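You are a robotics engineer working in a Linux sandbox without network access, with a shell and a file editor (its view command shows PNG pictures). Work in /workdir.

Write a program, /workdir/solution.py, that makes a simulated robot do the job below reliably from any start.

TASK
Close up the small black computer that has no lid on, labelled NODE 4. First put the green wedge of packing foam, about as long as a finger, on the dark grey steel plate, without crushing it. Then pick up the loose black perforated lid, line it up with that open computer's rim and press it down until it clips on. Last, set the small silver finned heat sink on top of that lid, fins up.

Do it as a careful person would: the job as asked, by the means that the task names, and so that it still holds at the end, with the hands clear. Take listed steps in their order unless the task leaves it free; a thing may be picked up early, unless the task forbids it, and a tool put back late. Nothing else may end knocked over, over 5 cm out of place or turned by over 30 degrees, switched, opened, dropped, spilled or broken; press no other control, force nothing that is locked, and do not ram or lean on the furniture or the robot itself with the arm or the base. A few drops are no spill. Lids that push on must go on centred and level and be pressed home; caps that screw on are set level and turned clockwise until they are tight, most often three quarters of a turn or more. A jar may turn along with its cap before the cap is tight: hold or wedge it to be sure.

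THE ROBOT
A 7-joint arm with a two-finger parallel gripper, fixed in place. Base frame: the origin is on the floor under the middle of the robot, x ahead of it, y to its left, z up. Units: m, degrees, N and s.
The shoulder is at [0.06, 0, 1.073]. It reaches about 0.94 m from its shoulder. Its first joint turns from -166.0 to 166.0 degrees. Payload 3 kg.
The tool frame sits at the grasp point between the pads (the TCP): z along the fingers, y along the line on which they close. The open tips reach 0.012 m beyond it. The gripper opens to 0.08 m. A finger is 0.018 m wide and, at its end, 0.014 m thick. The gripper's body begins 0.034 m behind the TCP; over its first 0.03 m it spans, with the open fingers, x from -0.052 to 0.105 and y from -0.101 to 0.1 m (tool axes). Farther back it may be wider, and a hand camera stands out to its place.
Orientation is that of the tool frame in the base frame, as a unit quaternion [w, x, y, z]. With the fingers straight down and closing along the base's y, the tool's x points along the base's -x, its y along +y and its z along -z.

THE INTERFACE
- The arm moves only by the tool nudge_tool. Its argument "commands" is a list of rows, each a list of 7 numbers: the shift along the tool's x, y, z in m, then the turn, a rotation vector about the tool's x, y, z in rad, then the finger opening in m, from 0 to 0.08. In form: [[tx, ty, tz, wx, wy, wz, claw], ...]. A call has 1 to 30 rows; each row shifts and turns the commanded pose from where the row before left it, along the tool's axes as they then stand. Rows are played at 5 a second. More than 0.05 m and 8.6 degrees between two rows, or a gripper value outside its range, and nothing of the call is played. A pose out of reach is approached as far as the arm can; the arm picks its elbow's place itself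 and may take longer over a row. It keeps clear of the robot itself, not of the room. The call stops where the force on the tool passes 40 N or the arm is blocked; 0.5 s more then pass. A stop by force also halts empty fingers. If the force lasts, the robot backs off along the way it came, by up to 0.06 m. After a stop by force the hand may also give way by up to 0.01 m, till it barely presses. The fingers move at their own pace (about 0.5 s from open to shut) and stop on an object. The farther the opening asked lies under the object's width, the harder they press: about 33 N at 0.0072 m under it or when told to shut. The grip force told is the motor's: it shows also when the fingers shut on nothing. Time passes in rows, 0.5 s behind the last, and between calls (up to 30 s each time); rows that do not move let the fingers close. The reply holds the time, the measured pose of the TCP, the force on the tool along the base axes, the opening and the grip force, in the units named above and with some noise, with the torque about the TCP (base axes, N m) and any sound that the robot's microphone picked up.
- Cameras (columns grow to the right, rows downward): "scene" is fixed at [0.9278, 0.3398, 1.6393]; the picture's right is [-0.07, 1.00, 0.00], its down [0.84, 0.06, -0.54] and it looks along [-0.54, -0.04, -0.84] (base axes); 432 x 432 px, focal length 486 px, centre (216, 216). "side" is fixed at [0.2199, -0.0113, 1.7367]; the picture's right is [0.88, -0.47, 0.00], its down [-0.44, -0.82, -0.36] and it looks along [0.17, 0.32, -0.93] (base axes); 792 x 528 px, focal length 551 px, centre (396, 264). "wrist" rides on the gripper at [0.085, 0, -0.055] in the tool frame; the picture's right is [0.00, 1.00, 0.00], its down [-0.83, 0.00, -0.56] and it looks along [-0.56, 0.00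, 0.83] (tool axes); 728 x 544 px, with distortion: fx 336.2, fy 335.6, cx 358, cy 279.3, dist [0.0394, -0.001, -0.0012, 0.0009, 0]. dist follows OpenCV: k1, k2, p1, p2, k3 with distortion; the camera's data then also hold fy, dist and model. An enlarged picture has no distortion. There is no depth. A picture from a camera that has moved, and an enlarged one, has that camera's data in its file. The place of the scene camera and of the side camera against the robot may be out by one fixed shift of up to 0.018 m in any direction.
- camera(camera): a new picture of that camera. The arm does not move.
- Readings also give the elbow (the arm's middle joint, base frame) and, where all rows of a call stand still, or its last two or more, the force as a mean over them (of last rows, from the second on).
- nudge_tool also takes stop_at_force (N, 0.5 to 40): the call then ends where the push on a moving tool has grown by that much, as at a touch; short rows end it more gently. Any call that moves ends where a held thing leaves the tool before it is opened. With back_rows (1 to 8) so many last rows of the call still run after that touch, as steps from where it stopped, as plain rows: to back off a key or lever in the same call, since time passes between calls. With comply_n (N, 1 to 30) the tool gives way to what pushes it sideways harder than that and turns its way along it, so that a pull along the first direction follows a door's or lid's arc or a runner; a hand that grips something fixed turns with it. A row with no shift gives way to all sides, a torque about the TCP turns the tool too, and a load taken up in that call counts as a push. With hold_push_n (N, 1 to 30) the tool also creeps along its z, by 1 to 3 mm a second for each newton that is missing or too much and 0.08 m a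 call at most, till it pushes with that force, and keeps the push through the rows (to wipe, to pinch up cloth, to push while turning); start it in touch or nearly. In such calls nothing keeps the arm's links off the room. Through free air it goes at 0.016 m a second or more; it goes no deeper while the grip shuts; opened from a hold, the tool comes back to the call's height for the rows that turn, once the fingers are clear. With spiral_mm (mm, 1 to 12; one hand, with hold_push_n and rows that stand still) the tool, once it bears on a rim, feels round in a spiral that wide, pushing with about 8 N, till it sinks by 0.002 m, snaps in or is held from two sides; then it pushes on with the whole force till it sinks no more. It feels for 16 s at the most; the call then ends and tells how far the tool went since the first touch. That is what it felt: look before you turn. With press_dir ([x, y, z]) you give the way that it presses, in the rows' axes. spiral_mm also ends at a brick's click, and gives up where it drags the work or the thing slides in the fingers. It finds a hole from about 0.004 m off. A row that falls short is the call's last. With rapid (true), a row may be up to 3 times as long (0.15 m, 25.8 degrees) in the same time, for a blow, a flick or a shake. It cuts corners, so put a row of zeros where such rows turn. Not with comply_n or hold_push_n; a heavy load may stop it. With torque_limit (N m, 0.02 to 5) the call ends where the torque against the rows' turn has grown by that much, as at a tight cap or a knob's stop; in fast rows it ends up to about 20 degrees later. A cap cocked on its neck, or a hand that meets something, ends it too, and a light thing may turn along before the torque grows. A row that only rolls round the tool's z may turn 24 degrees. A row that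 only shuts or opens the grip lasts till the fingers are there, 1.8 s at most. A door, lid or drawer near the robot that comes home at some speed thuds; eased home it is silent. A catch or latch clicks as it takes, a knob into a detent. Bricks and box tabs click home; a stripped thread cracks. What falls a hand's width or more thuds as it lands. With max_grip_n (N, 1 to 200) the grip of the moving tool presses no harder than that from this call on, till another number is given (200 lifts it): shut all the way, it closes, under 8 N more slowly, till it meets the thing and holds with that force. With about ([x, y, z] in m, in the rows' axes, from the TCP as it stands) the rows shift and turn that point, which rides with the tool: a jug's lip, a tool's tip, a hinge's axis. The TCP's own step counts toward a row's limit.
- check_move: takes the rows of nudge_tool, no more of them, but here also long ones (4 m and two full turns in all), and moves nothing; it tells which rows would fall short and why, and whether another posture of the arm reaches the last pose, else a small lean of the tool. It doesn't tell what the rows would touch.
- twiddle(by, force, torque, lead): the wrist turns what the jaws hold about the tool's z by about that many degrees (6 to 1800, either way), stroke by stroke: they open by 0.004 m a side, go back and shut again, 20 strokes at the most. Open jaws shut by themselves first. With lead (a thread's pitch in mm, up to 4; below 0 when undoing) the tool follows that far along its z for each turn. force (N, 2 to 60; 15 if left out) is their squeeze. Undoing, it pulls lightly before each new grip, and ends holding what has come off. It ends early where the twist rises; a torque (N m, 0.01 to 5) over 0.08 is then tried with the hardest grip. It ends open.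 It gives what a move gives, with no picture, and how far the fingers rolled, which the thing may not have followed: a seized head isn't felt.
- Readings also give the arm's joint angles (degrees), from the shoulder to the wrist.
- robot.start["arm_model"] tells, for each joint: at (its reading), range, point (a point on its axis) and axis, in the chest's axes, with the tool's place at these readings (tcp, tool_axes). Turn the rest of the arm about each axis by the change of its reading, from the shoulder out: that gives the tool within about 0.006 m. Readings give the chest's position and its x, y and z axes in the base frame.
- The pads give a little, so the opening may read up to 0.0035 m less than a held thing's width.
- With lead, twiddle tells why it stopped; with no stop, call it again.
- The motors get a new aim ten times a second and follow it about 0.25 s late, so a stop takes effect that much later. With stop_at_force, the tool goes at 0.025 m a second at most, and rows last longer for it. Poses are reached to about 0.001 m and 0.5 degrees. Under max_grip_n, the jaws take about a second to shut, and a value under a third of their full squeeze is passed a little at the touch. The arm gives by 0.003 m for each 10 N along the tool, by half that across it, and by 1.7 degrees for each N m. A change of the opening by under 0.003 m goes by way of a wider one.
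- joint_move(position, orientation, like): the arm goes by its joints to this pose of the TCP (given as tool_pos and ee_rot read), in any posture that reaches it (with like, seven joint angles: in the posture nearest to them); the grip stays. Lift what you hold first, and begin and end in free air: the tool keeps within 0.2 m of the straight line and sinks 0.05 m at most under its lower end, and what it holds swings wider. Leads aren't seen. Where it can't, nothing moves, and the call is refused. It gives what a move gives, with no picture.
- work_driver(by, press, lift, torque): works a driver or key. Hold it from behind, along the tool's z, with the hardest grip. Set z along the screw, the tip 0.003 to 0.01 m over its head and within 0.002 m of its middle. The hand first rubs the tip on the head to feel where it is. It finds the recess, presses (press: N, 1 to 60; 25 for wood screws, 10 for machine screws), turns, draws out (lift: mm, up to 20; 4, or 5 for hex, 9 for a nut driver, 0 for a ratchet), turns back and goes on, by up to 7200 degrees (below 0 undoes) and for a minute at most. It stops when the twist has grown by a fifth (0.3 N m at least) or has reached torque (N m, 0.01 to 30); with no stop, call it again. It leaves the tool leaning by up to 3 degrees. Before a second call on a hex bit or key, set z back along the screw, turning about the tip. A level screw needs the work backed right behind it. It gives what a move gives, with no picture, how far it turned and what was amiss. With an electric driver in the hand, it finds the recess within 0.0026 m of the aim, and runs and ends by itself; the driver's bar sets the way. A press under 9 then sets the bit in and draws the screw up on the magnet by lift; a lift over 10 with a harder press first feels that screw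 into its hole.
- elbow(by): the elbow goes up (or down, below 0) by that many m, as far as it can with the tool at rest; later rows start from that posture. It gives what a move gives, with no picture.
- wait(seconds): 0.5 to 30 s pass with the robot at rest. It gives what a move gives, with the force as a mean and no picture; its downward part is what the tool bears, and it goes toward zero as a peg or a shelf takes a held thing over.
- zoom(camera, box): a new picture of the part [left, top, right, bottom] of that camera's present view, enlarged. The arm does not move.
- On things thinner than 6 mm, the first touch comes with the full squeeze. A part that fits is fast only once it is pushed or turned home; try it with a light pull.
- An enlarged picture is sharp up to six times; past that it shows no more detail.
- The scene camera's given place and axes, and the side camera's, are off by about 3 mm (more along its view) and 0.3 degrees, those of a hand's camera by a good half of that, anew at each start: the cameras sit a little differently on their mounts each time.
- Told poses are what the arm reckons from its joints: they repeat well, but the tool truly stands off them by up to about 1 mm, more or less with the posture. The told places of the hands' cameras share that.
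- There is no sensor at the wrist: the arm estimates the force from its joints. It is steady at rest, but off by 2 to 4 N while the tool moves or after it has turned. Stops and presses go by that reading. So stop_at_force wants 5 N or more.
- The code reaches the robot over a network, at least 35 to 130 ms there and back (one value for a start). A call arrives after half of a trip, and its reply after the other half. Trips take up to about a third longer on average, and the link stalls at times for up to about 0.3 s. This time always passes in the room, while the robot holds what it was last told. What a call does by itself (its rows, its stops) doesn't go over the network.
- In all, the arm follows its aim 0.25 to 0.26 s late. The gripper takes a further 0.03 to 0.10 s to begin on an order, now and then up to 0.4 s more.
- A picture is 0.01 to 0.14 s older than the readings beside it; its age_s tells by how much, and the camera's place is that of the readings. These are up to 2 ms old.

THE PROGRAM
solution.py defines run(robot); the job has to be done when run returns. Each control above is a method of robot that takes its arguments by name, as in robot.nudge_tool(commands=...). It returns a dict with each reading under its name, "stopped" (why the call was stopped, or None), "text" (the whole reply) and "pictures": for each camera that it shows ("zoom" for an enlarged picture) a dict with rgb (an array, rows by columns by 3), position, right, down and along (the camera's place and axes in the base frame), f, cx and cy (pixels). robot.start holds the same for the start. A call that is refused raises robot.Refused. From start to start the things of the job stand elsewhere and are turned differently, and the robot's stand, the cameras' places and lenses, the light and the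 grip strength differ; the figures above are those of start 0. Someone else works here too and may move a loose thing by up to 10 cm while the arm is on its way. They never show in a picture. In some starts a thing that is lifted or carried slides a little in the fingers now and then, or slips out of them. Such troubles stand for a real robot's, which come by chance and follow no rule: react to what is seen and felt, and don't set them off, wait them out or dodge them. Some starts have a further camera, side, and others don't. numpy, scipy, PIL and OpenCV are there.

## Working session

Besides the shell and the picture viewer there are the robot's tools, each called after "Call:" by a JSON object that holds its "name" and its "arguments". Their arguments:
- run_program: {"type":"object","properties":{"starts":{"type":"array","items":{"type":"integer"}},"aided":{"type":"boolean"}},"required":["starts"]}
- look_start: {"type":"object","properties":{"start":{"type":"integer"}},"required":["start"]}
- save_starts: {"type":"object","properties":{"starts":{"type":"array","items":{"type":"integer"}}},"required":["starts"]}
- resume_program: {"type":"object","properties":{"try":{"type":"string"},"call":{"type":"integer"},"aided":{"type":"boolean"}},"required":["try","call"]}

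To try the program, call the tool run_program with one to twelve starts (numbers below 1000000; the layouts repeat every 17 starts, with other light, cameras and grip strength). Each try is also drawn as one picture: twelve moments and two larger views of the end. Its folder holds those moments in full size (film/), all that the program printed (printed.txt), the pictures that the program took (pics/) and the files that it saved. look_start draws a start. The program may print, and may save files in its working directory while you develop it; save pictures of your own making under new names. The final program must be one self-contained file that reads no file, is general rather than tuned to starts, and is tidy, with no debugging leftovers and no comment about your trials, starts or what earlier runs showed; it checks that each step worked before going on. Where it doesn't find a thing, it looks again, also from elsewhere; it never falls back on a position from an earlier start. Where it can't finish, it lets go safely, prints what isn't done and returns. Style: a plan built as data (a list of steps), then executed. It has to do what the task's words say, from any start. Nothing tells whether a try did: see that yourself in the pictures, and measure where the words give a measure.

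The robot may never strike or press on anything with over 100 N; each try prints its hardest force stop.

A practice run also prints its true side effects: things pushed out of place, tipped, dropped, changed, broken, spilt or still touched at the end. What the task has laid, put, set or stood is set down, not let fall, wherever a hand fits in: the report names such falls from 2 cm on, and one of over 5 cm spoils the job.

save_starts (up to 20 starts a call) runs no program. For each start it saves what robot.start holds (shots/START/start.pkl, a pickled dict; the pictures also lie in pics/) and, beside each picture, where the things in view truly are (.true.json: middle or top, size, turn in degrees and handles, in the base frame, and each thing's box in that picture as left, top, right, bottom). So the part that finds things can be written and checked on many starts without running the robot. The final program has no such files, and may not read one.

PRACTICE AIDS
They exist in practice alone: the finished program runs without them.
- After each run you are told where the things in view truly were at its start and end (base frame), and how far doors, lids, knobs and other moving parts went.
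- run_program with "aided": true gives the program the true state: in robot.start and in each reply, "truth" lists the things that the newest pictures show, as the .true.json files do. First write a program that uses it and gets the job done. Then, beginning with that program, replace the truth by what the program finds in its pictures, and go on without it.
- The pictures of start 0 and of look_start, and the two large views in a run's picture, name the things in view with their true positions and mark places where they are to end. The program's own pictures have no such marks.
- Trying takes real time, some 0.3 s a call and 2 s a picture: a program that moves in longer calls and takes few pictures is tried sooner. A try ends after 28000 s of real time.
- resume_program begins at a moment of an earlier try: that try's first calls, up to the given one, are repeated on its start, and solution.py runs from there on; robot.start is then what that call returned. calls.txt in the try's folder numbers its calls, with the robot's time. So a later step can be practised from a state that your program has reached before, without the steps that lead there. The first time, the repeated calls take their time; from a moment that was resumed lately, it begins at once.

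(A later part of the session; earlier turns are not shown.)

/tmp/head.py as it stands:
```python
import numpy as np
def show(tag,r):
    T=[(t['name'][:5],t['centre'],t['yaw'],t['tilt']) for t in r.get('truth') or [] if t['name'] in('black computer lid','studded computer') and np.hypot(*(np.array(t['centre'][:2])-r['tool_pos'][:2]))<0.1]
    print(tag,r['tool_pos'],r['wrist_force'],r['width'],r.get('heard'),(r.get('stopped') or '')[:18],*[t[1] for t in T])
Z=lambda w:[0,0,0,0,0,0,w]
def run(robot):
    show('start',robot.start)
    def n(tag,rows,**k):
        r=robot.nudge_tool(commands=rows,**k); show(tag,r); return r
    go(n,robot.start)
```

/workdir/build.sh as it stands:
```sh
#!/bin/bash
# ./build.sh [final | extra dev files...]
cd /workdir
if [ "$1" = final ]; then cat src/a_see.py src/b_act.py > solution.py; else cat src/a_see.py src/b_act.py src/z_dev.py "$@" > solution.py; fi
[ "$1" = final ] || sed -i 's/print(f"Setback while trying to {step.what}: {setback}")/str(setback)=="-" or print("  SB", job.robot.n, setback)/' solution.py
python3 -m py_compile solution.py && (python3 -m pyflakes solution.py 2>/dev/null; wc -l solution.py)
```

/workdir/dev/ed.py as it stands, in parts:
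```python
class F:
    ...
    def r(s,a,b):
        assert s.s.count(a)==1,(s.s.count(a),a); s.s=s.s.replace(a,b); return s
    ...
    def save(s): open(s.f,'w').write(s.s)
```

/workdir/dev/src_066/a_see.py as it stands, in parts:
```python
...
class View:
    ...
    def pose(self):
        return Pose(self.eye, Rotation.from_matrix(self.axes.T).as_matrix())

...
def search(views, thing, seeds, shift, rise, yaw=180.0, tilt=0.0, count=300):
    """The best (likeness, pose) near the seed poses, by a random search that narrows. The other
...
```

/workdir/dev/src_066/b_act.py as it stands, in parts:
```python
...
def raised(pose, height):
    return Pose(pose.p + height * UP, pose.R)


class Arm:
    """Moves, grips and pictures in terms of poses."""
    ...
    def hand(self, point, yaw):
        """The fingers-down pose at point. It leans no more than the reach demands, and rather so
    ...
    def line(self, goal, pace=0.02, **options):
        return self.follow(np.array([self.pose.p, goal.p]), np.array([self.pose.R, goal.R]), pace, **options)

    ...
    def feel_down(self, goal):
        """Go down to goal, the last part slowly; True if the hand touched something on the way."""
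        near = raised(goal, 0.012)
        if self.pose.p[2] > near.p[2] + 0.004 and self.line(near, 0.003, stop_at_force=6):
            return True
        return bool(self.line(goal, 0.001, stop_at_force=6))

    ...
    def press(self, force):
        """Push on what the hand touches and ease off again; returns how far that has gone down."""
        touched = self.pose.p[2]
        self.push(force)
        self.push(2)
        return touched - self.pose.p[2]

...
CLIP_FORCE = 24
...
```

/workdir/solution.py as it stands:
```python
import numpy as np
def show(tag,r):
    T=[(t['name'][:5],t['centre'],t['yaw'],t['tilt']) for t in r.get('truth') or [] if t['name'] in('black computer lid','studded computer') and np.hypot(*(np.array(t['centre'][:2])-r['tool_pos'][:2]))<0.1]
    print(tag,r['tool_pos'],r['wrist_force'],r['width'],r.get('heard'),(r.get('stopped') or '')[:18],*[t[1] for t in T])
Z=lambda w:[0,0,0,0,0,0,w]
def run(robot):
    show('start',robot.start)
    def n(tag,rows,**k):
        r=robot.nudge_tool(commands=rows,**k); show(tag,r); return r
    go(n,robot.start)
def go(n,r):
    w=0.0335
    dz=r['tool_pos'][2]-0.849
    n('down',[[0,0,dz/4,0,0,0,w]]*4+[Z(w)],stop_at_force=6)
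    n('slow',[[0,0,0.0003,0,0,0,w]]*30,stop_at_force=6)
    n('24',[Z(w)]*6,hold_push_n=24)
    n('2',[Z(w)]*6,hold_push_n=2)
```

```bash
cd /workdir && python3 - <<'EOF'
import glob,re,collections
C=collections.Counter()
for f in sorted(glob.glob('runs/*/log.txt')):
    sec=''
    for l in open(f):
        if l.startswith('=='): sec=l.strip()
        if l.startswith('  #') and ' snap' in l:
            o=re.search(r'\{.*?\}',l); z=re.search(r'L=\[[^,]*,[^,]*, ([0-9.]+)',l)
            k=(sec,o and o.group(0),z and z.group(1)); C[k]+=1
            if not (o and 'hold_push' in o.group(0)): print(f,sec,re.sub(r' q \[[^]]*\]','',l)[:200].strip())
for k,v in C.most_common(): print(v,k)
EOF
```

```text
runs/016_start3/log.txt == press_lid_on #97 129.9 nudge 2  [0.7599, 0.333, 0.8386] F [0.2, 1.0, -0.9] w 0.08 0.1  snap  L=[0.76, 0.333, 0.83, -92.0, 0.0]
runs/021_start14/log.txt == press_lid_on #54 77.9 nudge 2  [0.7104, 0.3338, 0.8387] F [0.0, -1.1, -1.9] w 0.0799 0.0  snap  L=[0.711, 0.333, 0.83, -93.0, 0.0]
runs/029_start16/log.txt == pick_lid #32 109.6 nudge 13 {'stop_at_force': 6} [0.5475, 0.6026, 0.8456] F [-0.9, 1.6, 0.8] w 0.0251 0.1  the row's line, as far along as the tool got snap
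runs/042_start103/log.txt == seat_lid #9 79.3 nudge 2  [0.71, 0.3325, 0.8382] F [0.0, -0.3, -1.3] w 0.0799 0.1  snap  C=[0.709, 0.333, 0.817, 87.0, 0.0] L=[0.709, 0.333, 0.83, -92.0, 0.0]
runs/043_start208/log.txt == seat_lid #54 76.1 nudge 2  [0.5488, 0.598, 0.8394] F [-0.5, -1.2, -0.5] w 0.0799 0.0  snap  L=[0.55, 0.597, 0.83, -48.0, 0.0]
runs/043_start209/log.txt == seat_lid #54 76.6 nudge 2  [0.8111, 0.1324, 0.8411] F [-0.5, -0.8, 0.9] w 0.0798 0.0  snap  L=[0.811, 0.133, 0.83, -93.0, 0.0]
runs/043_start211/log.txt == seat_lid #77 122.9 nudge 2  [0.2195, 0.7607, 0.8409] F [0.0, 0.1, 1.0] w 0.0797 0.1  snap  L=[0.218, 0.761, 0.83, -3.0, 0.0]
runs/044_start215/log.txt == seat_lid #55 76.4 nudge 2  [0.383, -0.7102, 0.8411] F [1.2, 0.4, 1.3] w 0.08 0.0  snap  L=[0.382, -0.71, 0.83, 177.0, 0.0]
runs/044_start305/log.txt == seat_lid #55 81.0 nudge 2  [0.5484, 0.5983, 0.8405] F [1.3, -0.4, -1.0] w 0.08 0.1  snap  L=[0.549, 0.597, 0.83, -48.0, 0.0]
runs/046_start406/log.txt == seat_lid #182 293.2 nudge 2  [0.7101, 0.3334, 0.8396] F [0.2, 0.9, -1.9] w 0.0797 0.0  snap  L=[0.71, 0.333, 0.83, -93.0, 0.0]
runs/052_start505/log.txt == seat_lid #108 158.5 nudge 2  [0.318, 0.7593, 0.8403] F [-0.6, 1.3, 0.7] w 0.0799 0.1  snap  C=[0.318, 0.762, 0.817, 177.0, 0.0] L=[0.318, 0.761, 0.83, -3.0, 0.0]
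runs/064_start601/log.txt == press_lid_home #24 155.3 nudge 13 {'stop_at_force': 6} [0.7083, 0.3329, 0.8463] F [0.3, -1.0, 0.6] w 0.0341 0.4  the row's line, as far along as the tool got snap  C=[0.709, 0.333, 0.817, 87.0, 0.0] L=[0.709, 0.33
runs/065_start614/log.txt == seat_lid #88 129.7 nudge 2  [0.7606, 0.3323, 0.8407] F [-0.5, 0.5, 0.0] w 0.0798 0.0  snap  L=[0.761, 0.333, 0.83, -93.0, 0.0]
runs/065_start624/log.txt == seat_lid #56 91.8 nudge 2  [0.3181, 0.7609, 0.8413] F [-0.3, -0.1, 2.6] w 0.0798 0.0  snap  C=[0.319, 0.768, 0.817, 178.0, 0.0] L=[0.318, 0.767, 0.83, -2.0, 0.0]
57 ('== seat_lid', "{'hold_push_n': 24}", '0.83')
22 ('== press_lid_on', "{'hold_push_n': 24}", '0.83')
10 ('== seat_lid', None, '0.83')
2 ('== press_lid_on', None, '0.83')
2 ('== seat_lid', "{'hold_push_n': 24}", '0.831')
1 ('== pick_lid', "{'stop_at_force': 6}", None)
1 ('== press_lid_home', "{'stop_at_force': 6}", '0.832')
```

```bash
cd /workdir/dev && python3 - <<'EOF'
from ed import F
F('b_act.py').r('''        """A lid can stay short of its clips while the fingers hold it, so press on its top."""
''','''        """A lid can stay short of its clips while the fingers hold it, so press on its top. The
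        fingertips creep onto it, as a tap can make it catch before it is home."""
''').r('''        if arm.feel_down(raised(hand, -0.005)):
            arm.press(CLIP_FORCE)
''','''        if arm.feel_down(raised(hand, 0.0035)) or arm.line(raised(hand, -0.005), 0.0003, stop_at_force=6):
            arm.press(CLIP_FORCE)
''').save()
EOF
cat > sab_nopress.py <<'EOF'
_press = Arm.press
def _p(s, force):
    if s.width > 0.05: return 0.001
    return _press(s, force)
Arm.press = _p
PLAN = PLAN[:6]
EOF
cd .. && ./build.sh dev/sab_nopress.py
```

```text
1609 solution.py
```

Call:
{"name": "run_program", "arguments": {"starts": [721,722,723,724,725,726,727,728,729,730], "aided": true}}

```text
start 721: the program ran to its end; ended at 103 s after 64 calls; force stops 0; side effects: none; picture: runs/074_start721/film.png
truly, at the start (base frame, m): foam wedge middle [0.21, 0.746, 0.835], turned -1.0 degrees; steel plate middle [0.532, 0.355, 0.782], turned 153.0 degrees; studded computer middle [0.217, 0.76, 0.817], turned 177.0 degrees; heat sink middle [0.177, 0.368, 0.785], turned -17.0 degrees; black computer lid middle [0.25, 0.48, 0.782], turned 0.0 degrees; thin foam sliver middle [-0.135, 0.619, 0.781], turned 0.0 degrees; router power plug middle [0.14, 0.722, 0.813], turned -2.0 degrees; router power lead middle [-0.122, 0.735, 0.796]; black computer lid middle [0.035, 0.77, 0.831], turned 178.0 degrees; studded computer middle [0.035, 0.77, 0.817], turned 178.0 degrees; mini router middle [0.123, 0.761, 0.817], turned -2.0 degrees
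truly, at the end (base frame, m): foam wedge middle [0.528, 0.363, 0.794], turned -35.0 degrees; steel plate middle [0.532, 0.355, 0.782], turned 153.0 degrees; studded computer middle [0.218, 0.761, 0.817], turned 177.0 degrees; heat sink middle [0.177, 0.368, 0.785], turned -17.0 degrees; black computer lid middle [0.218, 0.761, 0.831], turned -3.0 degrees; router power plug middle [0.141, 0.722, 0.813], turned -2.0 degrees; mini router middle [0.123, 0.761, 0.817], turned -2.0 degrees; black computer lid middle [0.035, 0.77, 0.831], turned 178.0 degrees
truly, parts that move: node 3 power button slides from 0 (shut) to 1 (open) mm: -0 at the start, -0 to -0 on the way, -0 at the end; node 2 cooling fan turns from 0 (shut) to 360 (open) degrees: -0 at the start, -0 to -0 on the way, -0 at the end; node 4 power button slides from 0 (shut) to 1 (open) mm: -0 at the start, -0 to -0 on the way, -0 at the end; router reset button slides from 0 (shut) to 1 (open) mm: -0 at the start, -0 to -0 on the way, -0 at the end
Done: the wedge is on the plate, the lid is clipped on and the heat sink stands on it.
clock 99.2 calls 62 bench 0.7819 lens [-1.4095  0.7986 -1.272 ]

start 722: the program ran to its end; ended at 104 s after 66 calls; force stops 0; side effects: none; picture: runs/074_start722/film.png
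truly, at the start (base frame, m): foam wedge middle [0.39, -0.696, 0.835], turned 179.0 degrees; steel plate middle [0.151, -0.26, 0.782], turned -87.0 degrees; studded computer middle [0.383, -0.71, 0.817], turned -3.0 degrees; heat sink middle [0.289, -0.546, 0.785], turned -177.0 degrees; black computer lid middle [0.35, -0.43, 0.782], turned -180.0 degrees; router power plug middle [0.46, -0.672, 0.813], turned 178.0 degrees
truly, at the end (base frame, m): foam wedge middle [0.146, -0.264, 0.794], turned 76.0 degrees; steel plate middle [0.151, -0.26, 0.782], turned -87.0 degrees; studded computer middle [0.383, -0.711, 0.817], turned -3.0 degrees; heat sink middle [0.289, -0.546, 0.785], turned -177.0 degrees; black computer lid middle [0.383, -0.711, 0.831], turned 177.0 degrees; router power plug middle [0.46, -0.673, 0.813], turned 178.0 degrees
truly, parts that move: router reset button slides from 0 (shut) to 1 (open) mm: -0 at the start, -0 to -0 on the way, -0 at the end; node 3 power button slides from 0 (shut) to 1 (open) mm: -0 at the start, -0 to -0 on the way, -0 at the end; node 2 cooling fan turns from 0 (shut) to 360 (open) degrees: -0 at the start, -0 to -0 on the way, -0 at the end; node 4 power button slides from 0 (shut) to 1 (open) mm: -0 at the start, -0 to -0 on the way, -0 at the end
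Done: the wedge is on the plate, the lid is clipped on and the heat sink stands on it.
clock 101.0 calls 64 bench 0.7805 lens [-2.7423 -0.3477  1.0346]

start 723: the program ran to its end; ended at 120 s after 74 calls; force stops 0; side effects: none; picture: runs/074_start723/film.png
truly, at the start (base frame, m): foam wedge middle [0.803, -0.252, 0.835], turned -136.0 degrees; steel plate middle [0.423, -0.208, 0.782], turned -110.0 degrees; studded computer middle [0.808, -0.267, 0.817], turned 42.0 degrees; heat sink middle [0.854, 0.146, 0.785], turned -64.0 degrees; black computer lid middle [0.587, -0.092, 0.782], turned -135.0 degrees; router power plug middle [0.836, -0.185, 0.813], turned -137.0 degrees
truly, at the end (base frame, m): foam wedge middle [0.432, -0.205, 0.794], turned -143.0 degrees; steel plate middle [0.423, -0.208, 0.782], turned -110.0 degrees; studded computer middle [0.81, -0.267, 0.817], turned 42.0 degrees; heat sink middle [0.854, 0.146, 0.785], turned -64.0 degrees; black computer lid middle [0.81, -0.267, 0.831], turned -138.0 degrees
truly, parts that move: node 3 power button slides from 0 (shut) to 1 (open) mm: -0 at the start, -0 to -0 on the way, -0 at the end; node 2 cooling fan turns from 0 (shut) to 360 (open) degrees: -0 at the start, -0 to -0 on the way, -0 at the end; node 4 power button slides from 0 (shut) to 1 (open) mm: -0 at the start, -0 to -0 on the way, -0 at the end; router reset button slides from 0 (shut) to 1 (open) mm: -0 at the start, -0 to -0 on the way, -0 at the end
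Done: the wedge is on the plate, the lid is clipped on and the heat sink stands on it.
clock 116.1 calls 72 bench 0.7795 lens [-1.0694 -0.7146  1.1221]

start 724: the program ran to its end; ended at 113 s after 69 calls; force stops 0; side effects: none; picture: runs/074_start724/film.png
truly, at the start (base frame, m): foam wedge middle [0.696, 0.29, 0.835], turned -91.0 degrees; steel plate middle [0.424, -0.003, 0.782], turned 10.0 degrees; studded computer middle [0.71, 0.283, 0.817], turned 87.0 degrees; heat sink middle [0.394, 0.618, 0.785], turned 154.0 degrees; black computer lid middle [0.43, 0.25, 0.782], turned -90.0 degrees
truly, at the end (base frame, m): foam wedge middle [0.428, 0.004, 0.794], turned -126.0 degrees; steel plate middle [0.424, -0.003, 0.782], turned 10.0 degrees; studded computer middle [0.711, 0.283, 0.817], turned 87.0 degrees; heat sink middle [0.394, 0.618, 0.785], turned 154.0 degrees; black computer lid middle [0.711, 0.283, 0.832], turned -93.0 degrees; router power plug middle [0.672, 0.36, 0.813], turned -92.0 degrees; adapter lead plug middle [0.752, 0.247, 0.813], turned 87.0 degrees; mini router middle [0.711, 0.377, 0.817], turned -92.0 degrees; torn card scrap middle [0.758, 0.046, 0.783], its own corners [[0.752, 0.084, 0.783], [0.721, 0.04, 0.791], [0.769, 0.011, 0.786], [0.798, 0.054, 0.784]], 100% lying open
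truly, parts that move: node 4 power button slides from 0 (shut) to 1 (open) mm: -0 at the start, -0 to -0 on the way, -0 at the end; node 2 cooling fan turns from 0 (shut) to 360 (open) degrees: -0 at the start, -0 to -0 on the way, -0 at the end; router reset button slides from 0 (shut) to 1 (open) mm: -0 at the start, -0 to -0 on the way, -0 at the end; node 3 power button slides from 0 (shut) to 1 (open) mm: -0 at the start, -0 to -0 on the way, -0 at the end
Done: the wedge is on the plate, the lid is clipped on and the heat sink stands on it.
clock 109.9 calls 67 bench 0.7815 lens [-0.5782 -1.0302  0.8791]

start 725: the program ran to its end; ended at 100 s after 65 calls; force stops 0; side effects: none; picture: runs/074_start725/film.png
truly, at the start (base frame, m): foam wedge middle [0.39, -0.696, 0.835], turned 179.0 degrees; steel plate middle [-0.004, -0.581, 0.782], turned -158.0 degrees; studded computer middle [0.383, -0.71, 0.817], turned -3.0 degrees; heat sink middle [0.282, -0.487, 0.785], turned 48.0 degrees; black computer lid middle [0.35, -0.43, 0.782], turned -180.0 degrees; foam crumb middle [0.202, -0.588, 0.781], turned 131.0 degrees; node 4 power button middle [0.336, -0.689, 0.82], slid to -0.0 (shut 0.0, open 0.001); memory card middle [0.341, -0.708, 0.809], turned 87.0 degrees; router power plug middle [0.46, -0.672, 0.813], turned 178.0 degrees; adapter lead plug middle [0.346, -0.751, 0.813], turned -3.0 degrees; router reset button middle [0.447, -0.718, 0.819], slid to -0.0 (shut 0.0, open 0.001); mini router middle [0.477, -0.711, 0.817], turned 178.0 degrees; node 3 power button middle [0.518, -0.7, 0.82], slid to -0.0 (shut 0.0, open 0.001)
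truly, at the end (base frame, m): foam wedge middle [-0.001, -0.587, 0.794], turned 144.0 degrees; steel plate middle [-0.004, -0.581, 0.782], turned -158.0 degrees; studded computer middle [0.383, -0.711, 0.817], turned -3.0 degrees; heat sink middle [0.282, -0.487, 0.785], turned 48.0 degrees; black computer lid middle [0.383, -0.711, 0.831], turned 177.0 degrees; router power plug middle [0.46, -0.673, 0.813], turned 178.0 degrees
truly, parts that move: node 4 power button slides from 0 (shut) to 1 (open) mm: -0 at the start, -0 to -0 on the way, -0 at the end; router reset button slides from 0 (shut) to 1 (open) mm: -0 at the start, -0 to -0 on the way, -0 at the end; node 3 power button slides from 0 (shut) to 1 (open) mm: -0 at the start, -0 to -0 on the way, -0 at the end; node 2 cooling fan turns from 0 (shut) to 360 (open) degrees: -0 at the start, -0 to -0 on the way, -0 at the end
Done: the wedge is on the plate, the lid is clipped on and the heat sink stands on it.
clock 97.0 calls 63 bench 0.7810 lens [-0.7904  0.2869 -2.9947]

start 726: the program ran to its end; ended at 107 s after 64 calls; force stops 0; side effects: none; picture: runs/074_start726/film.png
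truly, at the start (base frame, m): foam wedge middle [0.31, 0.746, 0.835], turned -1.0 degrees; steel plate middle [0.51, 0.39, 0.782], turned 23.0 degrees; studded computer middle [0.317, 0.76, 0.817], turned 177.0 degrees; heat sink middle [0.18, 0.483, 0.785], turned -61.0 degrees; black computer lid middle [0.35, 0.48, 0.782], turned 0.0 degrees
truly, at the end (base frame, m): foam wedge middle [0.507, 0.397, 0.794], turned -36.0 degrees; steel plate middle [0.51, 0.39, 0.782], turned 23.0 degrees; studded computer middle [0.318, 0.761, 0.817], turned 178.0 degrees; heat sink middle [0.18, 0.483, 0.785], turned -61.0 degrees; black computer lid middle [0.318, 0.761, 0.831], turned -2.0 degrees; router power plug middle [0.241, 0.723, 0.813], turned -2.0 degrees; mini router middle [0.223, 0.761, 0.817], turned -2.0 degrees; black computer lid middle [0.135, 0.77, 0.831], turned 178.0 degrees; thin foam sliver middle [-0.035, 0.619, 0.781], turned 0.0 degrees
truly, parts that move: node 4 power button slides from 0 (shut) to 1 (open) mm: -0 at the start, -0 to -0 on the way, -0 at the end; router reset button slides from 0 (shut) to 1 (open) mm: -0 at the start, -0 to -0 on the way, -0 at the end; node 3 power button slides from 0 (shut) to 1 (open) mm: -0 at the start, -0 to -0 on the way, -0 at the end; node 2 cooling fan turns from 0 (shut) to 360 (open) degrees: -0 at the start, -0 to -0 on the way, -0 at the end
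Done: the wedge is on the plate, the lid is clipped on and the heat sink stands on it.
clock 102.9 calls 62 bench 0.7785 lens [ 0.2236 -0.3491 -2.2781]

start 727: the program ran to its end; ended at 101 s after 64 calls; force stops 0; side effects: none; picture: runs/074_start727/film.png
truly, at the start (base frame, m): foam wedge middle [0.746, 0.34, 0.835], turned -91.0 degrees; steel plate middle [0.36, 0.045, 0.782], turned 139.0 degrees; studded computer middle [0.76, 0.333, 0.817], turned 87.0 degrees; heat sink middle [0.493, 0.588, 0.785], turned 90.0 degrees; black computer lid middle [0.48, 0.3, 0.782], turned -90.0 degrees
truly, at the end (base frame, m): foam wedge middle [0.365, 0.04, 0.794], turned 155.0 degrees; steel plate middle [0.36, 0.045, 0.782], turned 139.0 degrees; studded computer middle [0.76, 0.333, 0.817], turned 87.0 degrees; heat sink middle [0.493, 0.588, 0.785], turned 90.0 degrees; black computer lid middle [0.761, 0.333, 0.832], turned -92.0 degrees; router power plug middle [0.723, 0.41, 0.813], turned -92.0 degrees
truly, parts that move: node 4 power button slides from 0 (shut) to 1 (open) mm: -0 at the start, -0 to -0 on the way, -0 at the end; node 2 cooling fan turns from 0 (shut) to 360 (open) degrees: -0 at the start, -0 to -0 on the way, -0 at the end; router reset button slides from 0 (shut) to 1 (open) mm: -0 at the start, -0 to -0 on the way, -0 at the end; node 3 power button slides from 0 (shut) to 1 (open) mm: -0 at the start, -0 to -0 on the way, -0 at the end
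Done: the wedge is on the plate, the lid is clipped on and the heat sink stands on it.
clock 97.0 calls 62 bench 0.7819 lens [ 3.5629  0.3627 -3.1131]

start 728: the program ran to its end; ended at 94 s after 65 calls; force stops 0; side effects: none; picture: runs/074_start728/film.png
truly, at the start (base frame, m): foam wedge middle [0.696, 0.34, 0.835], turned -91.0 degrees; steel plate middle [0.49, 0.022, 0.782], turned -90.0 degrees; studded computer middle [0.71, 0.333, 0.817], turned 87.0 degrees; heat sink middle [0.426, 0.208, 0.785], turned 4.0 degrees; black computer lid middle [0.43, 0.3, 0.782], turned -90.0 degrees
truly, at the end (base frame, m): foam wedge middle [0.496, 0.027, 0.794], turned -125.0 degrees; steel plate middle [0.49, 0.022, 0.782], turned -90.0 degrees; studded computer middle [0.711, 0.333, 0.817], turned 87.0 degrees; heat sink middle [0.426, 0.208, 0.785], turned 4.0 degrees; black computer lid middle [0.712, 0.334, 0.832], turned -93.0 degrees; router power plug middle [0.673, 0.41, 0.813], turned -92.0 degrees; adapter lead plug middle [0.752, 0.297, 0.813], turned 87.0 degrees; mini router middle [0.711, 0.427, 0.817], turned -92.0 degrees; torn card scrap middle [0.758, 0.096, 0.783], its own corners [[0.752, 0.134, 0.783], [0.721, 0.09, 0.791], [0.769, 0.061, 0.786], [0.798, 0.104, 0.784]], 100% lying open
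truly, parts that move: node 4 power button slides from 0 (shut) to 1 (open) mm: -0 at the start, -0 to -0 on the way, -0 at the end; router reset button slides from 0 (shut) to 1 (open) mm: -0 at the start, -0 to -0 on the way, -0 at the end; node 3 power button slides from 0 (shut) to 1 (open) mm: -0 at the start, -0 to -0 on the way, -0 at the end; node 2 cooling fan turns from 0 (shut) to 360 (open) degrees: -0 at the start, -0 to -0 on the way, -0 at the end
Done: the wedge is on the plate, the lid is clipped on and the heat sink stands on it.
clock 90.2 calls 63 bench 0.7800 lens [-0.4943 -0.2238  1.3374]

start 729: the program ran to its end; ended at 95 s after 64 calls; force stops 0; side effects: none; picture: runs/074_start729/film.png
truly, at the start (base frame, m): foam wedge middle [0.696, 0.34, 0.835], turned -91.0 degrees; steel plate middle [0.466, -0.007, 0.782], turned -159.0 degrees; studded computer middle [0.71, 0.333, 0.817], turned 87.0 degrees; heat sink middle [0.578, 0.379, 0.785], turned -94.0 degrees; black computer lid middle [0.43, 0.3, 0.782], turned -90.0 degrees
truly, at the end (base frame, m): foam wedge middle [0.473, -0.003, 0.794], turned -126.0 degrees; steel plate middle [0.466, -0.007, 0.782], turned -159.0 degrees; studded computer middle [0.708, 0.332, 0.817], turned 87.0 degrees; heat sink middle [0.578, 0.379, 0.785], turned -94.0 degrees; black computer lid middle [0.708, 0.332, 0.831], turned -91.0 degrees; router power plug middle [0.672, 0.41, 0.813], turned -92.0 degrees; adapter lead plug middle [0.749, 0.296, 0.813], turned 87.0 degrees; mini router middle [0.711, 0.427, 0.817], turned -92.0 degrees; torn card scrap middle [0.758, 0.096, 0.783], its own corners [[0.752, 0.134, 0.783], [0.721, 0.09, 0.791], [0.769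, 0.061, 0.786], [0.798, 0.104, 0.784]], 100% lying open
truly, parts that move: node 4 power button slides from 0 (shut) to 1 (open) mm: -0 at the start, -0 to -0 on the way, -0 at the end; node 2 cooling fan turns from 0 (shut) to 360 (open) degrees: -0 at the start, -0 to -0 on the way, -0 at the end; router reset button slides from 0 (shut) to 1 (open) mm: -0 at the start, -0 to -0 on the way, -0 at the end; node 3 power button slides from 0 (shut) to 1 (open) mm: -0 at the start, -0 to -0 on the way, -0 at the end
Done: the wedge is on the plate, the lid is clipped on and the heat sink stands on it.
clock 91.2 calls 62 bench 0.7810 lens [ 0.1683  1.4848 -2.211 ]

start 730: the program ran to its end; ended at 97 s after 65 calls; force stops 0; side effects: none; picture: runs/074_start730/film.png
truly, at the start (base frame, m): foam wedge middle [0.535, 0.591, 0.835], turned -46.0 degrees; steel plate middle [0.542, 0.123, 0.782], turned 42.0 degrees; studded computer middle [0.55, 0.596, 0.817], turned 132.0 degrees; heat sink middle [0.173, 0.393, 0.785], turned -114.0 degrees; black computer lid middle [0.375, 0.375, 0.782], turned -45.0 degrees
truly, at the end (base frame, m): foam wedge middle [0.518, 0.16, 0.794], turned -80.0 degrees; steel plate middle [0.542, 0.123, 0.782], turned 42.0 degrees; studded computer middle [0.551, 0.597, 0.817], turned 132.0 degrees; heat sink middle [0.173, 0.393, 0.785], turned -114.0 degrees; black computer lid middle [0.551, 0.597, 0.832], turned -48.0 degrees; router power plug middle [0.469, 0.624, 0.813], turned -47.0 degrees; mini router middle [0.484, 0.663, 0.817], turned -47.0 degrees
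truly, parts that move: node 2 cooling fan turns from 0 (shut) to 360 (open) degrees: -0 at the start, -0 to -0 on the way, -0 at the end; router reset button slides from 0 (shut) to 1 (open) mm: -0 at the start, -0 to -0 on the way, -0 at the end; node 4 power button slides from 0 (shut) to 1 (open) mm: -0 at the start, -0 to -0 on the way, -0 at the end; node 3 power button slides from 0 (shut) to 1 (open) mm: -0 at the start, -0 to -0 on the way, -0 at the end
Done: the wedge is on the plate, the lid is clipped on and the heat sink stands on it.
clock 93.7 calls 63 bench 0.7805 lens [-0.4605 -0.529   0.8604]
```

```bash
cd /workdir && for s in 721 722 723 724 725 726 727 728 729 730; do echo "--- $s"; awk '/== press_lid_home/{p=1} /== check_lid/{p=0} p' runs/074_start$s/log.txt | sed -E 's/ q \[[^]]*\]//; s/the row.s line, as far along as the tool got/STOP/; s/ w [0-9.]+ [0-9.]+//' | cut -c1-200 | sed -n 4,7p | grep -E "stop_at|hold_push"; done
```

```text
--- 721
  #56 91.8 nudge 30 {'stop_at_force': 6} [0.2171, 0.7589, 0.8458] F [-1.8, -1.1, 0.6]  STOP  
  #57 93.7 nudge 6 {'hold_push_n': 24} [0.2173, 0.7605, 0.8444] F [-3.9, -7.4, 23.2]  snap  C=[0.218, 0.761, 0.816, 177.0, 0.0] L=[0.218, 0.761, 0.83, -3.0, 0.0]
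  #58 95.5 nudge 6 {'hold_push_n': 2} [0.2175, 0.7595, 0.8448] F [-1.8, 0.1, 3.0]    C=[0.218, 0.761, 0.817, 177.0, 0.0] L=[0.218, 0.761, 0.831, -3.0, 0.0]
--- 722
  #58 93.6 nudge 30 {'stop_at_force': 6} [0.3829, -0.7104, 0.846] F [0.5, -1.0, -0.3]  STOP   C=[0.383, -0.711, 0.817, -3.0, 0.0]
  #59 95.4 nudge 6 {'hold_push_n': 24} [0.3832, -0.7109, 0.8446] F [-1.1, 8.7, 23.6]  snap  C=[0.383, -0.711, 0.816, -3.0, 0.0] L=[0.383, -0.711, 0.83, 177.0, 0.0]
  #60 97.2 nudge 6 {'hold_push_n': 2} [0.3831, -0.7107, 0.845] F [2.9, -1.3, 2.1]    C=[0.383, -0.711, 0.817, -3.0, 0.0] L=[0.383, -0.711, 0.831, 177.0, 0.0]
--- 723
  #66 108.2 nudge 29 {'stop_at_force': 6} [0.8089, -0.2661, 0.8461] F [-0.8, -0.8, 0.9]  STOP  
  #67 110.0 nudge 6 {'hold_push_n': 24} [0.8099, -0.2668, 0.8445] F [-6.0, 0.1, 23.5]  snap  C=[0.81, -0.267, 0.816, 42.0, 0.0] L=[0.81, -0.267, 0.83, -138.0, 0.0]
  #68 111.9 nudge 6 {'hold_push_n': 2} [0.8097, -0.2664, 0.8447] F [0.4, -1.4, 2.2]    C=[0.81, -0.267, 0.817, 42.0, 0.0] L=[0.81, -0.267, 0.831, -138.0, 0.0]
--- 724
  #61 102.5 nudge 30 {'stop_at_force': 6} [0.7107, 0.2837, 0.846] F [-0.1, -0.7, 0.7]  STOP snap 
  #62 104.3 nudge 6 {'hold_push_n': 24} [0.7117, 0.2837, 0.8455] F [-5.8, -2.2, 23.3]    C=[0.711, 0.283, 0.816, 87.0, 0.0]
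  #63 106.1 nudge 6 {'hold_push_n': 2} [0.7109, 0.2835, 0.8458] F [1.4, 0.2, 2.7]    C=[0.711, 0.283, 0.817, 87.0, 0.0]
--- 725
  #57 89.5 nudge 30 {'stop_at_force': 6} [0.3835, -0.7098, 0.8456] F [0.4, 0.1, 1.3]  STOP  
  #58 91.4 nudge 6 {'hold_push_n': 24} [0.3841, -0.7113, 0.8441] F [-2.0, 5.0, 23.2]  snap  C=[0.383, -0.711, 0.816, -3.0, 0.0] L=[0.383, -0.711, 0.83, 177.0, 0.0]
  #59 93.2 nudge 6 {'hold_push_n': 2} [0.3839, -0.7105, 0.8444] F [1.7, -2.0, 2.7]    C=[0.383, -0.711, 0.817, -3.0, 0.0] L=[0.383, -0.711, 0.831, 177.0, 0.0]
--- 726
  #56 95.4 nudge 28 {'stop_at_force': 6} [0.317, 0.7609, 0.8461] F [-0.1, -1.2, 2.0]  STOP   L=[0.318, 0.761, 0.832, -2.0, 0.0]
  #57 97.2 nudge 6 {'hold_push_n': 24} [0.3172, 0.7611, 0.8446] F [-3.2, -7.2, 24.3]  snap  C=[0.318, 0.761, 0.816, 178.0, 0.0] L=[0.318, 0.761, 0.83, -2.0, 0.0]
  #58 99.0 nudge 6 {'hold_push_n': 2} [0.3171, 0.7612, 0.845] F [0.4, 1.7, 1.5]    C=[0.318, 0.761, 0.817, 178.0, 0.0] L=[0.318, 0.761, 0.831, -2.0, 0.0]
--- 727
  #56 89.9 nudge 28 {'stop_at_force': 6} [0.7608, 0.3326, 0.8466] F [-2.5, 0.8, 0.1]  STOP snap  L=[0.761, 0.333, 0.832, -92.0, 0.0]
  #57 91.6 nudge 6 {'hold_push_n': 24} [0.7615, 0.3331, 0.8463] F [-5.5, -2.1, 23.4]    C=[0.761, 0.333, 0.816, 87.0, 0.0]
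  #58 93.4 nudge 6 {'hold_push_n': 2} [0.7609, 0.3328, 0.8464] F [0.6, 0.6, 3.1]    C=[0.76, 0.333, 0.817, 87.0, 0.0]
--- 728
  #57 83.1 nudge 29 {'stop_at_force': 6} [0.7104, 0.3335, 0.846] F [-0.3, 0.5, 0.1]  STOP snap  C=[0.711, 0.333, 0.817, 87.0, 0.0]
  #58 84.8 nudge 6 {'hold_push_n': 24} [0.7113, 0.3338, 0.8456] F [-4.8, -4.3, 23.1]    C=[0.711, 0.333, 0.816, 87.0, 0.0] L=[0.712, 0.334, 0.832, -93.0, 0.0]
  #59 86.5 nudge 6 {'hold_push_n': 2} [0.7113, 0.3338, 0.8459] F [1.0, 0.5, 2.3]    C=[0.711, 0.333, 0.817, 87.0, 0.0]
--- 729
  #56 83.8 nudge 30 {'stop_at_force': 6} [0.7079, 0.3326, 0.847] F [0.4, 1.6, 0.0]  STOP  
  #57 85.6 nudge 6 {'hold_push_n': 24} [0.7087, 0.333, 0.8452] F [-4.0, -1.1, 20.8]  snap  C=[0.708, 0.332, 0.816, 87.0, 0.0] L=[0.708, 0.332, 0.83, -91.0, 0.0]
  #58 87.3 nudge 6 {'hold_push_n': 2} [0.7082, 0.333, 0.8457] F [0.4, 2.1, 1.6]    C=[0.708, 0.332, 0.817, 87.0, 0.0] L=[0.708, 0.332, 0.831, -91.0, 0.0]
--- 730
  #57 86.5 nudge 29 {'stop_at_force': 6} [0.5505, 0.5969, 0.8459] F [-1.0, -0.3, 0.1]  STOP snap  C=[0.551, 0.597, 0.817, 132.0, 0.0] L=[0.551, 0.597, 0.832, -48.0, 0.0]
  #58 88.2 nudge 6 {'hold_push_n': 24} [0.5514, 0.5974, 0.8456] F [-4.7, -5.0, 23.0]    C=[0.551, 0.597, 0.816, 132.0, 0.0] L=[0.551, 0.598, 0.832, -48.0, 0.0]
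  #59 90.0 nudge 6 {'hold_push_n': 2} [0.5506, 0.5968, 0.8459] F [-0.1, 0.6, 2.3]    C=[0.551, 0.597, 0.817, 132.0, 0.0] L=[0.551, 0.597, 0.832, -48.0, 0.0]
```

```bash
cd /workdir && cat /tmp/head.py - > solution.py <<'EOF'
def go(n,r):
    w=0.0335
    for i in range(22):
        r=n('slow',[[0,0,0.0003,0,0,0,w]]*3)
        if r.get('heard'): break
    n('24',[Z(w)]*6,hold_push_n=24)
    n('2',[Z(w)]*6,hold_push_n=2)
EOF
```

```text
(no output)
```

Call:
{"name": "resume_program", "arguments": {"try": "074_start724", "call": 60, "aided": true}}

```text
start 724: the program ran to its end; ended at 116 s after 14 calls; force stops 0; side effects: pc4/cap is still touched; picture: runs/075_start724/film.png
truly, at the start (base frame, m): foam wedge middle [0.696, 0.29, 0.835], turned -91.0 degrees; steel plate middle [0.424, -0.003, 0.782], turned 10.0 degrees; studded computer middle [0.71, 0.283, 0.817], turned 87.0 degrees; heat sink middle [0.394, 0.618, 0.785], turned 154.0 degrees; black computer lid middle [0.43, 0.25, 0.782], turned -90.0 degrees
truly, at the end (base frame, m): foam wedge middle [0.428, 0.004, 0.794], turned -126.0 degrees; steel plate middle [0.424, -0.003, 0.782], turned 10.0 degrees; studded computer middle [0.711, 0.283, 0.817], turned 87.0 degrees; heat sink middle [0.394, 0.618, 0.785], turned 154.0 degrees; black computer lid middle [0.711, 0.283, 0.831], turned -93.0 degrees; memory card middle [0.709, 0.241, 0.809], turned 177.0 degrees; node 4 power button middle [0.69, 0.236, 0.82], slid to -0.0 (shut 0.0, open 0.001); adapter lead plug middle [0.752, 0.247, 0.813], turned 87.0 degrees; router power plug middle [0.673, 0.36, 0.813], turned -92.0 degrees; mini router middle [0.711, 0.377, 0.817], turned -92.0 degrees;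 adapter lead plug middle [0.789, 0.337, 0.813], turned -92.0 degrees; clear computer lid middle [0.831, 0.313, 0.828], turned -92.0 degrees; fan-cooled computer middle [0.831, 0.303, 0.817], turned -92.0 degrees; node 2 cooling fan middle [0.832, 0.321, 0.823], turned to -0.0 degrees (shut 0.0, open 360.0); foam board middle [0.802, 0.384, 0.792], turned -90.0 degrees; adapter lead plug middle [0.762, 0.429, 0.813], turned 88.0 degrees
truly, parts that move: node 4 power button slides from 0 (shut) to 1 (open) mm: -0 at the start, -0 to -0 on the way, -0 at the end; node 2 cooling fan turns from 0 (shut) to 360 (open) degrees: -0 at the start, -0 to -0 on the way, -0 at the end
start [0.7102, 0.2841, 0.8491] [0.1, 0.7, 1.7] 0.0336 None  [0.71, 0.283, 0.817] [0.711, 0.283, 0.832]
slow [0.7103, 0.2839, 0.848] [0.7, 0.5, 2.0] 0.0336 None  [0.71, 0.283, 0.817] [0.711, 0.283, 0.832]
slow [0.7102, 0.2841, 0.8473] [0.6, 0.6, 1.5] 0.0336 None  [0.71, 0.283, 0.817] [0.711, 0.283, 0.832]
slow [0.711, 0.2834, 0.8462] [0.8, 0.3, 1.7] 0.0336 None  [0.71, 0.283, 0.817] [0.711, 0.283, 0.832]
slow [0.711, 0.2834, 0.846] [0.4, 0.2, 3.2] 0.0336 None  [0.71, 0.283, 0.817] [0.711, 0.283, 0.832]
slow [0.7111, 0.2835, 0.8459] [0.1, 0.0, 5.8] 0.0336 None  [0.71, 0.283, 0.817] [0.711, 0.283, 0.832]
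slow [0.7111, 0.2835, 0.8459] [0.1, 0.1, 5.6] 0.0336 None  [0.71, 0.283, 0.817] [0.711, 0.283, 0.832]
slow [0.7113, 0.2836, 0.8458] [-0.6, -0.2, 7.2] 0.0336 None  [0.711, 0.283, 0.817] [0.711, 0.283, 0.832]
slow [0.7112, 0.2834, 0.8458] [1.0, 0.9, 8.7] 0.0336 None  [0.711, 0.283, 0.817] [0.711, 0.283, 0.832]
slow [0.7113, 0.2837, 0.8457] [0.1, -1.4, 10.4] 0.0336 None  [0.711, 0.283, 0.817] [0.711, 0.283, 0.832]
slow [0.7113, 0.2837, 0.8457] [0.1, 0.3, 12.1] 0.0336 None  [0.711, 0.283, 0.817] [0.711, 0.283, 0.832]
slow [0.7113, 0.2835, 0.8459] [-0.8, -0.4, 13.8] 0.0336 None  [0.711, 0.283, 0.817] [0.711, 0.283, 0.831]
slow [0.711, 0.2833, 0.8449] [-0.6, -1.7, 13.6] 0.0336 snap  [0.711, 0.283, 0.817] [0.711, 0.283, 0.831]
24 [0.7118, 0.2837, 0.8443] [-4.2, -2.9, 24.0] 0.0336 None  [0.712, 0.283, 0.816] [0.712, 0.283, 0.83]
2 [0.7107, 0.2838, 0.845] [2.9, -0.1, 1.9] 0.0332 None  [0.711, 0.283, 0.817] [0.711, 0.283, 0.831]
```

```bash
cd /workdir && cat /tmp/head.py - > solution.py <<'EOF'
def go(n,r):
    w=0.0335
    n('thru',[[0,0,0.0005,0,0,0,w]]*29+[Z(w)],stop_at_force=24)
    n('rest',[Z(w)]*2)
EOF
```

```text
(no output)
```

Call:
{"name": "resume_program", "arguments": {"try": "074_start724", "call": 60, "aided": true}}

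```text
start 724: the program ran to its end; ended at 106 s after 2 calls; force stops 0; side effects: pc4/cap is still touched; picture: runs/076_start724/film.png
truly, at the start (base frame, m): foam wedge middle [0.696, 0.29, 0.835], turned -91.0 degrees; steel plate middle [0.424, -0.003, 0.782], turned 10.0 degrees; studded computer middle [0.71, 0.283, 0.817], turned 87.0 degrees; heat sink middle [0.394, 0.618, 0.785], turned 154.0 degrees; black computer lid middle [0.43, 0.25, 0.782], turned -90.0 degrees
truly, at the end (base frame, m): foam wedge middle [0.428, 0.004, 0.794], turned -126.0 degrees; steel plate middle [0.424, -0.003, 0.782], turned 10.0 degrees; studded computer middle [0.712, 0.283, 0.817], turned 87.0 degrees; heat sink middle [0.394, 0.618, 0.785], turned 154.0 degrees; black computer lid middle [0.712, 0.283, 0.83], turned -93.0 degrees; memory card middle [0.71, 0.241, 0.809], turned 177.0 degrees; node 4 power button middle [0.691, 0.236, 0.82], slid to -0.0 (shut 0.0, open 0.001); adapter lead plug middle [0.753, 0.247, 0.813], turned 87.0 degrees; router power plug middle [0.673, 0.36, 0.813], turned -92.0 degrees; mini router middle [0.711, 0.377, 0.817], turned -92.0 degrees; adapter lead plug middle [0.789, 0.337, 0.813], turned -92.0 degrees; clear computer lid middle [0.831, 0.313, 0.828], turned -92.0 degrees; fan-cooled computer middle [0.831, 0.303, 0.817], turned -92.0 degrees; node 2 cooling fan middle [0.832, 0.321, 0.823], turned to -0.0 degrees (shut 0.0, open 360.0); foam board middle [0.802, 0.384, 0.792], turned -90.0 degrees; adapter lead plug middle [0.762, 0.429, 0.813], turned 88.0 degrees
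truly, parts that move: node 4 power button slides from 0 (shut) to 1 (open) mm: -0 at the start, -0 to -0 on the way, -0 at the end; node 2 cooling fan turns from 0 (shut) to 360 (open) degrees: -0 at the start, -0 to -0 on the way, -0 at the end
start [0.7102, 0.2841, 0.8491] [0.1, 0.7, 1.7] 0.0336 None  [0.71, 0.283, 0.817] [0.711, 0.283, 0.832]
thru [0.7114, 0.2838, 0.8444] [-3.3, -1.2, 16.7] 0.0338 snap  [0.712, 0.283, 0.817] [0.712, 0.283, 0.83]
rest [0.7117, 0.2838, 0.8444] [-2.5, -1.1, 16.2] 0.0338 None  [0.712, 0.283, 0.817] [0.712, 0.283, 0.83]
```

Call:
{"name": "resume_program", "arguments": {"try": "074_start727", "call": 55, "aided": true}}

```text
start 727: the program ran to its end; ended at 92 s after 2 calls; force stops 0; side effects: pc4/cap is still touched; picture: runs/077_start727/film.png
truly, at the start (base frame, m): foam wedge middle [0.746, 0.34, 0.835], turned -91.0 degrees; steel plate middle [0.36, 0.045, 0.782], turned 139.0 degrees; studded computer middle [0.76, 0.333, 0.817], turned 87.0 degrees; heat sink middle [0.493, 0.588, 0.785], turned 90.0 degrees; black computer lid middle [0.48, 0.3, 0.782], turned -90.0 degrees
truly, at the end (base frame, m): foam wedge middle [0.365, 0.04, 0.794], turned 155.0 degrees; steel plate middle [0.36, 0.045, 0.782], turned 139.0 degrees; studded computer middle [0.761, 0.333, 0.817], turned 87.0 degrees; heat sink middle [0.493, 0.588, 0.785], turned 90.0 degrees; black computer lid middle [0.761, 0.333, 0.83], turned -92.0 degrees; memory card middle [0.759, 0.291, 0.809], turned 177.0 degrees; node 4 power button middle [0.74, 0.286, 0.82], slid to -0.0 (shut 0.0, open 0.001); adapter lead plug middle [0.802, 0.297, 0.813], turned 87.0 degrees; router power plug middle [0.723, 0.41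, 0.813], turned -92.0 degrees; mini router middle [0.761, 0.427, 0.817], turned -92.0 degrees; adapter lead plug middle [0.839, 0.386, 0.813], turned -92.0 degrees; clear computer lid middle [0.881, 0.363, 0.828], turned -92.0 degrees; fan-cooled computer middle [0.881, 0.353, 0.817], turned -92.0 degrees; node 2 cooling fan middle [0.882, 0.371, 0.823], turned to -0.0 degrees (shut 0.0, open 360.0); foam board middle [0.852, 0.434, 0.792], turned -90.0 degrees; adapter lead plug middle [0.812, 0.479, 0.813], turned 88.0 degrees
truly, parts that move: node 4 power button slides from 0 (shut) to 1 (open) mm: -0 at the start, -0 to -0 on the way, -0 at the end; node 2 cooling fan turns from 0 (shut) to 360 (open) degrees: -0 at the start, -0 to -0 on the way, -0 at the end
start [0.7602, 0.3325, 0.8489] [2.3, -0.4, 0.8] 0.0339 None  [0.76, 0.333, 0.817] [0.76, 0.333, 0.832]
thru [0.7611, 0.3329, 0.8449] [-5.6, 0.5, 15.7] 0.0339 snap  [0.761, 0.333, 0.817] [0.761, 0.333, 0.83]
rest [0.7614, 0.333, 0.845] [-4.1, 0.5, 15.5] 0.0339 None  [0.761, 0.333, 0.817] [0.761, 0.333, 0.83]
```

```bash
cd /workdir/dev && python3 - <<'EOF'
from ed import F
F('b_act.py').r('''so press on its top. The
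        fingertips creep onto it, as a tap can make it catch before it is home."""
''','''so press on its top. The
        push grows without a break, as a tap can make the lid catch before it is home."""
''').r('''        if arm.feel_down(raised(hand, 0.0035)) or arm.line(raised(hand, -0.005), 0.0003, stop_at_force=6):
            arm.press(CLIP_FORCE)
''','''        arm.line(raised(hand, -0.005), 0.0007, stop_at_force=CLIP_FORCE)
        if arm.pose.p[2] > hand.p[2] - 0.003:
            arm.press(CLIP_FORCE)
''').save()
EOF
cd .. && ./build.sh dev/sab_nopress.py; grep -n -A16 "def press_lid_home" src/b_act.py
```

```text
1610 solution.py
857:    def press_lid_home(self):
858-        """A lid can stay short of its clips while the fingers hold it, so press on its top. The
859-        push grows without a break, as a tap can make the lid catch before it is home."""
860-        arm = self.arm
861-        hand = Pose(at_height(self.case.p, self.rim + LID_DEPTH + FINGERTIP), arm.pose.R)
862-        arm.release(LID.shape.width / 2)
863-        arm.line(raised(hand, -0.005), 0.0007, stop_at_force=CLIP_FORCE)
864-        if arm.pose.p[2] > hand.p[2] - 0.003:
865-            arm.press(CLIP_FORCE)
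866-        self.back_off(0.05)
867-        arm.release(WIDE_OPEN)
868-        if not arm.snapped:
869-            raise Setback("the lid did not snap in")
870-
871-    def measure_closed_case(self, view):
872-        expected = raised(self.case, LID.shape.height / 2)
873-        score, found = search([view], CLOSED, [expected], 0.03, 0.0, yaw=10)
```

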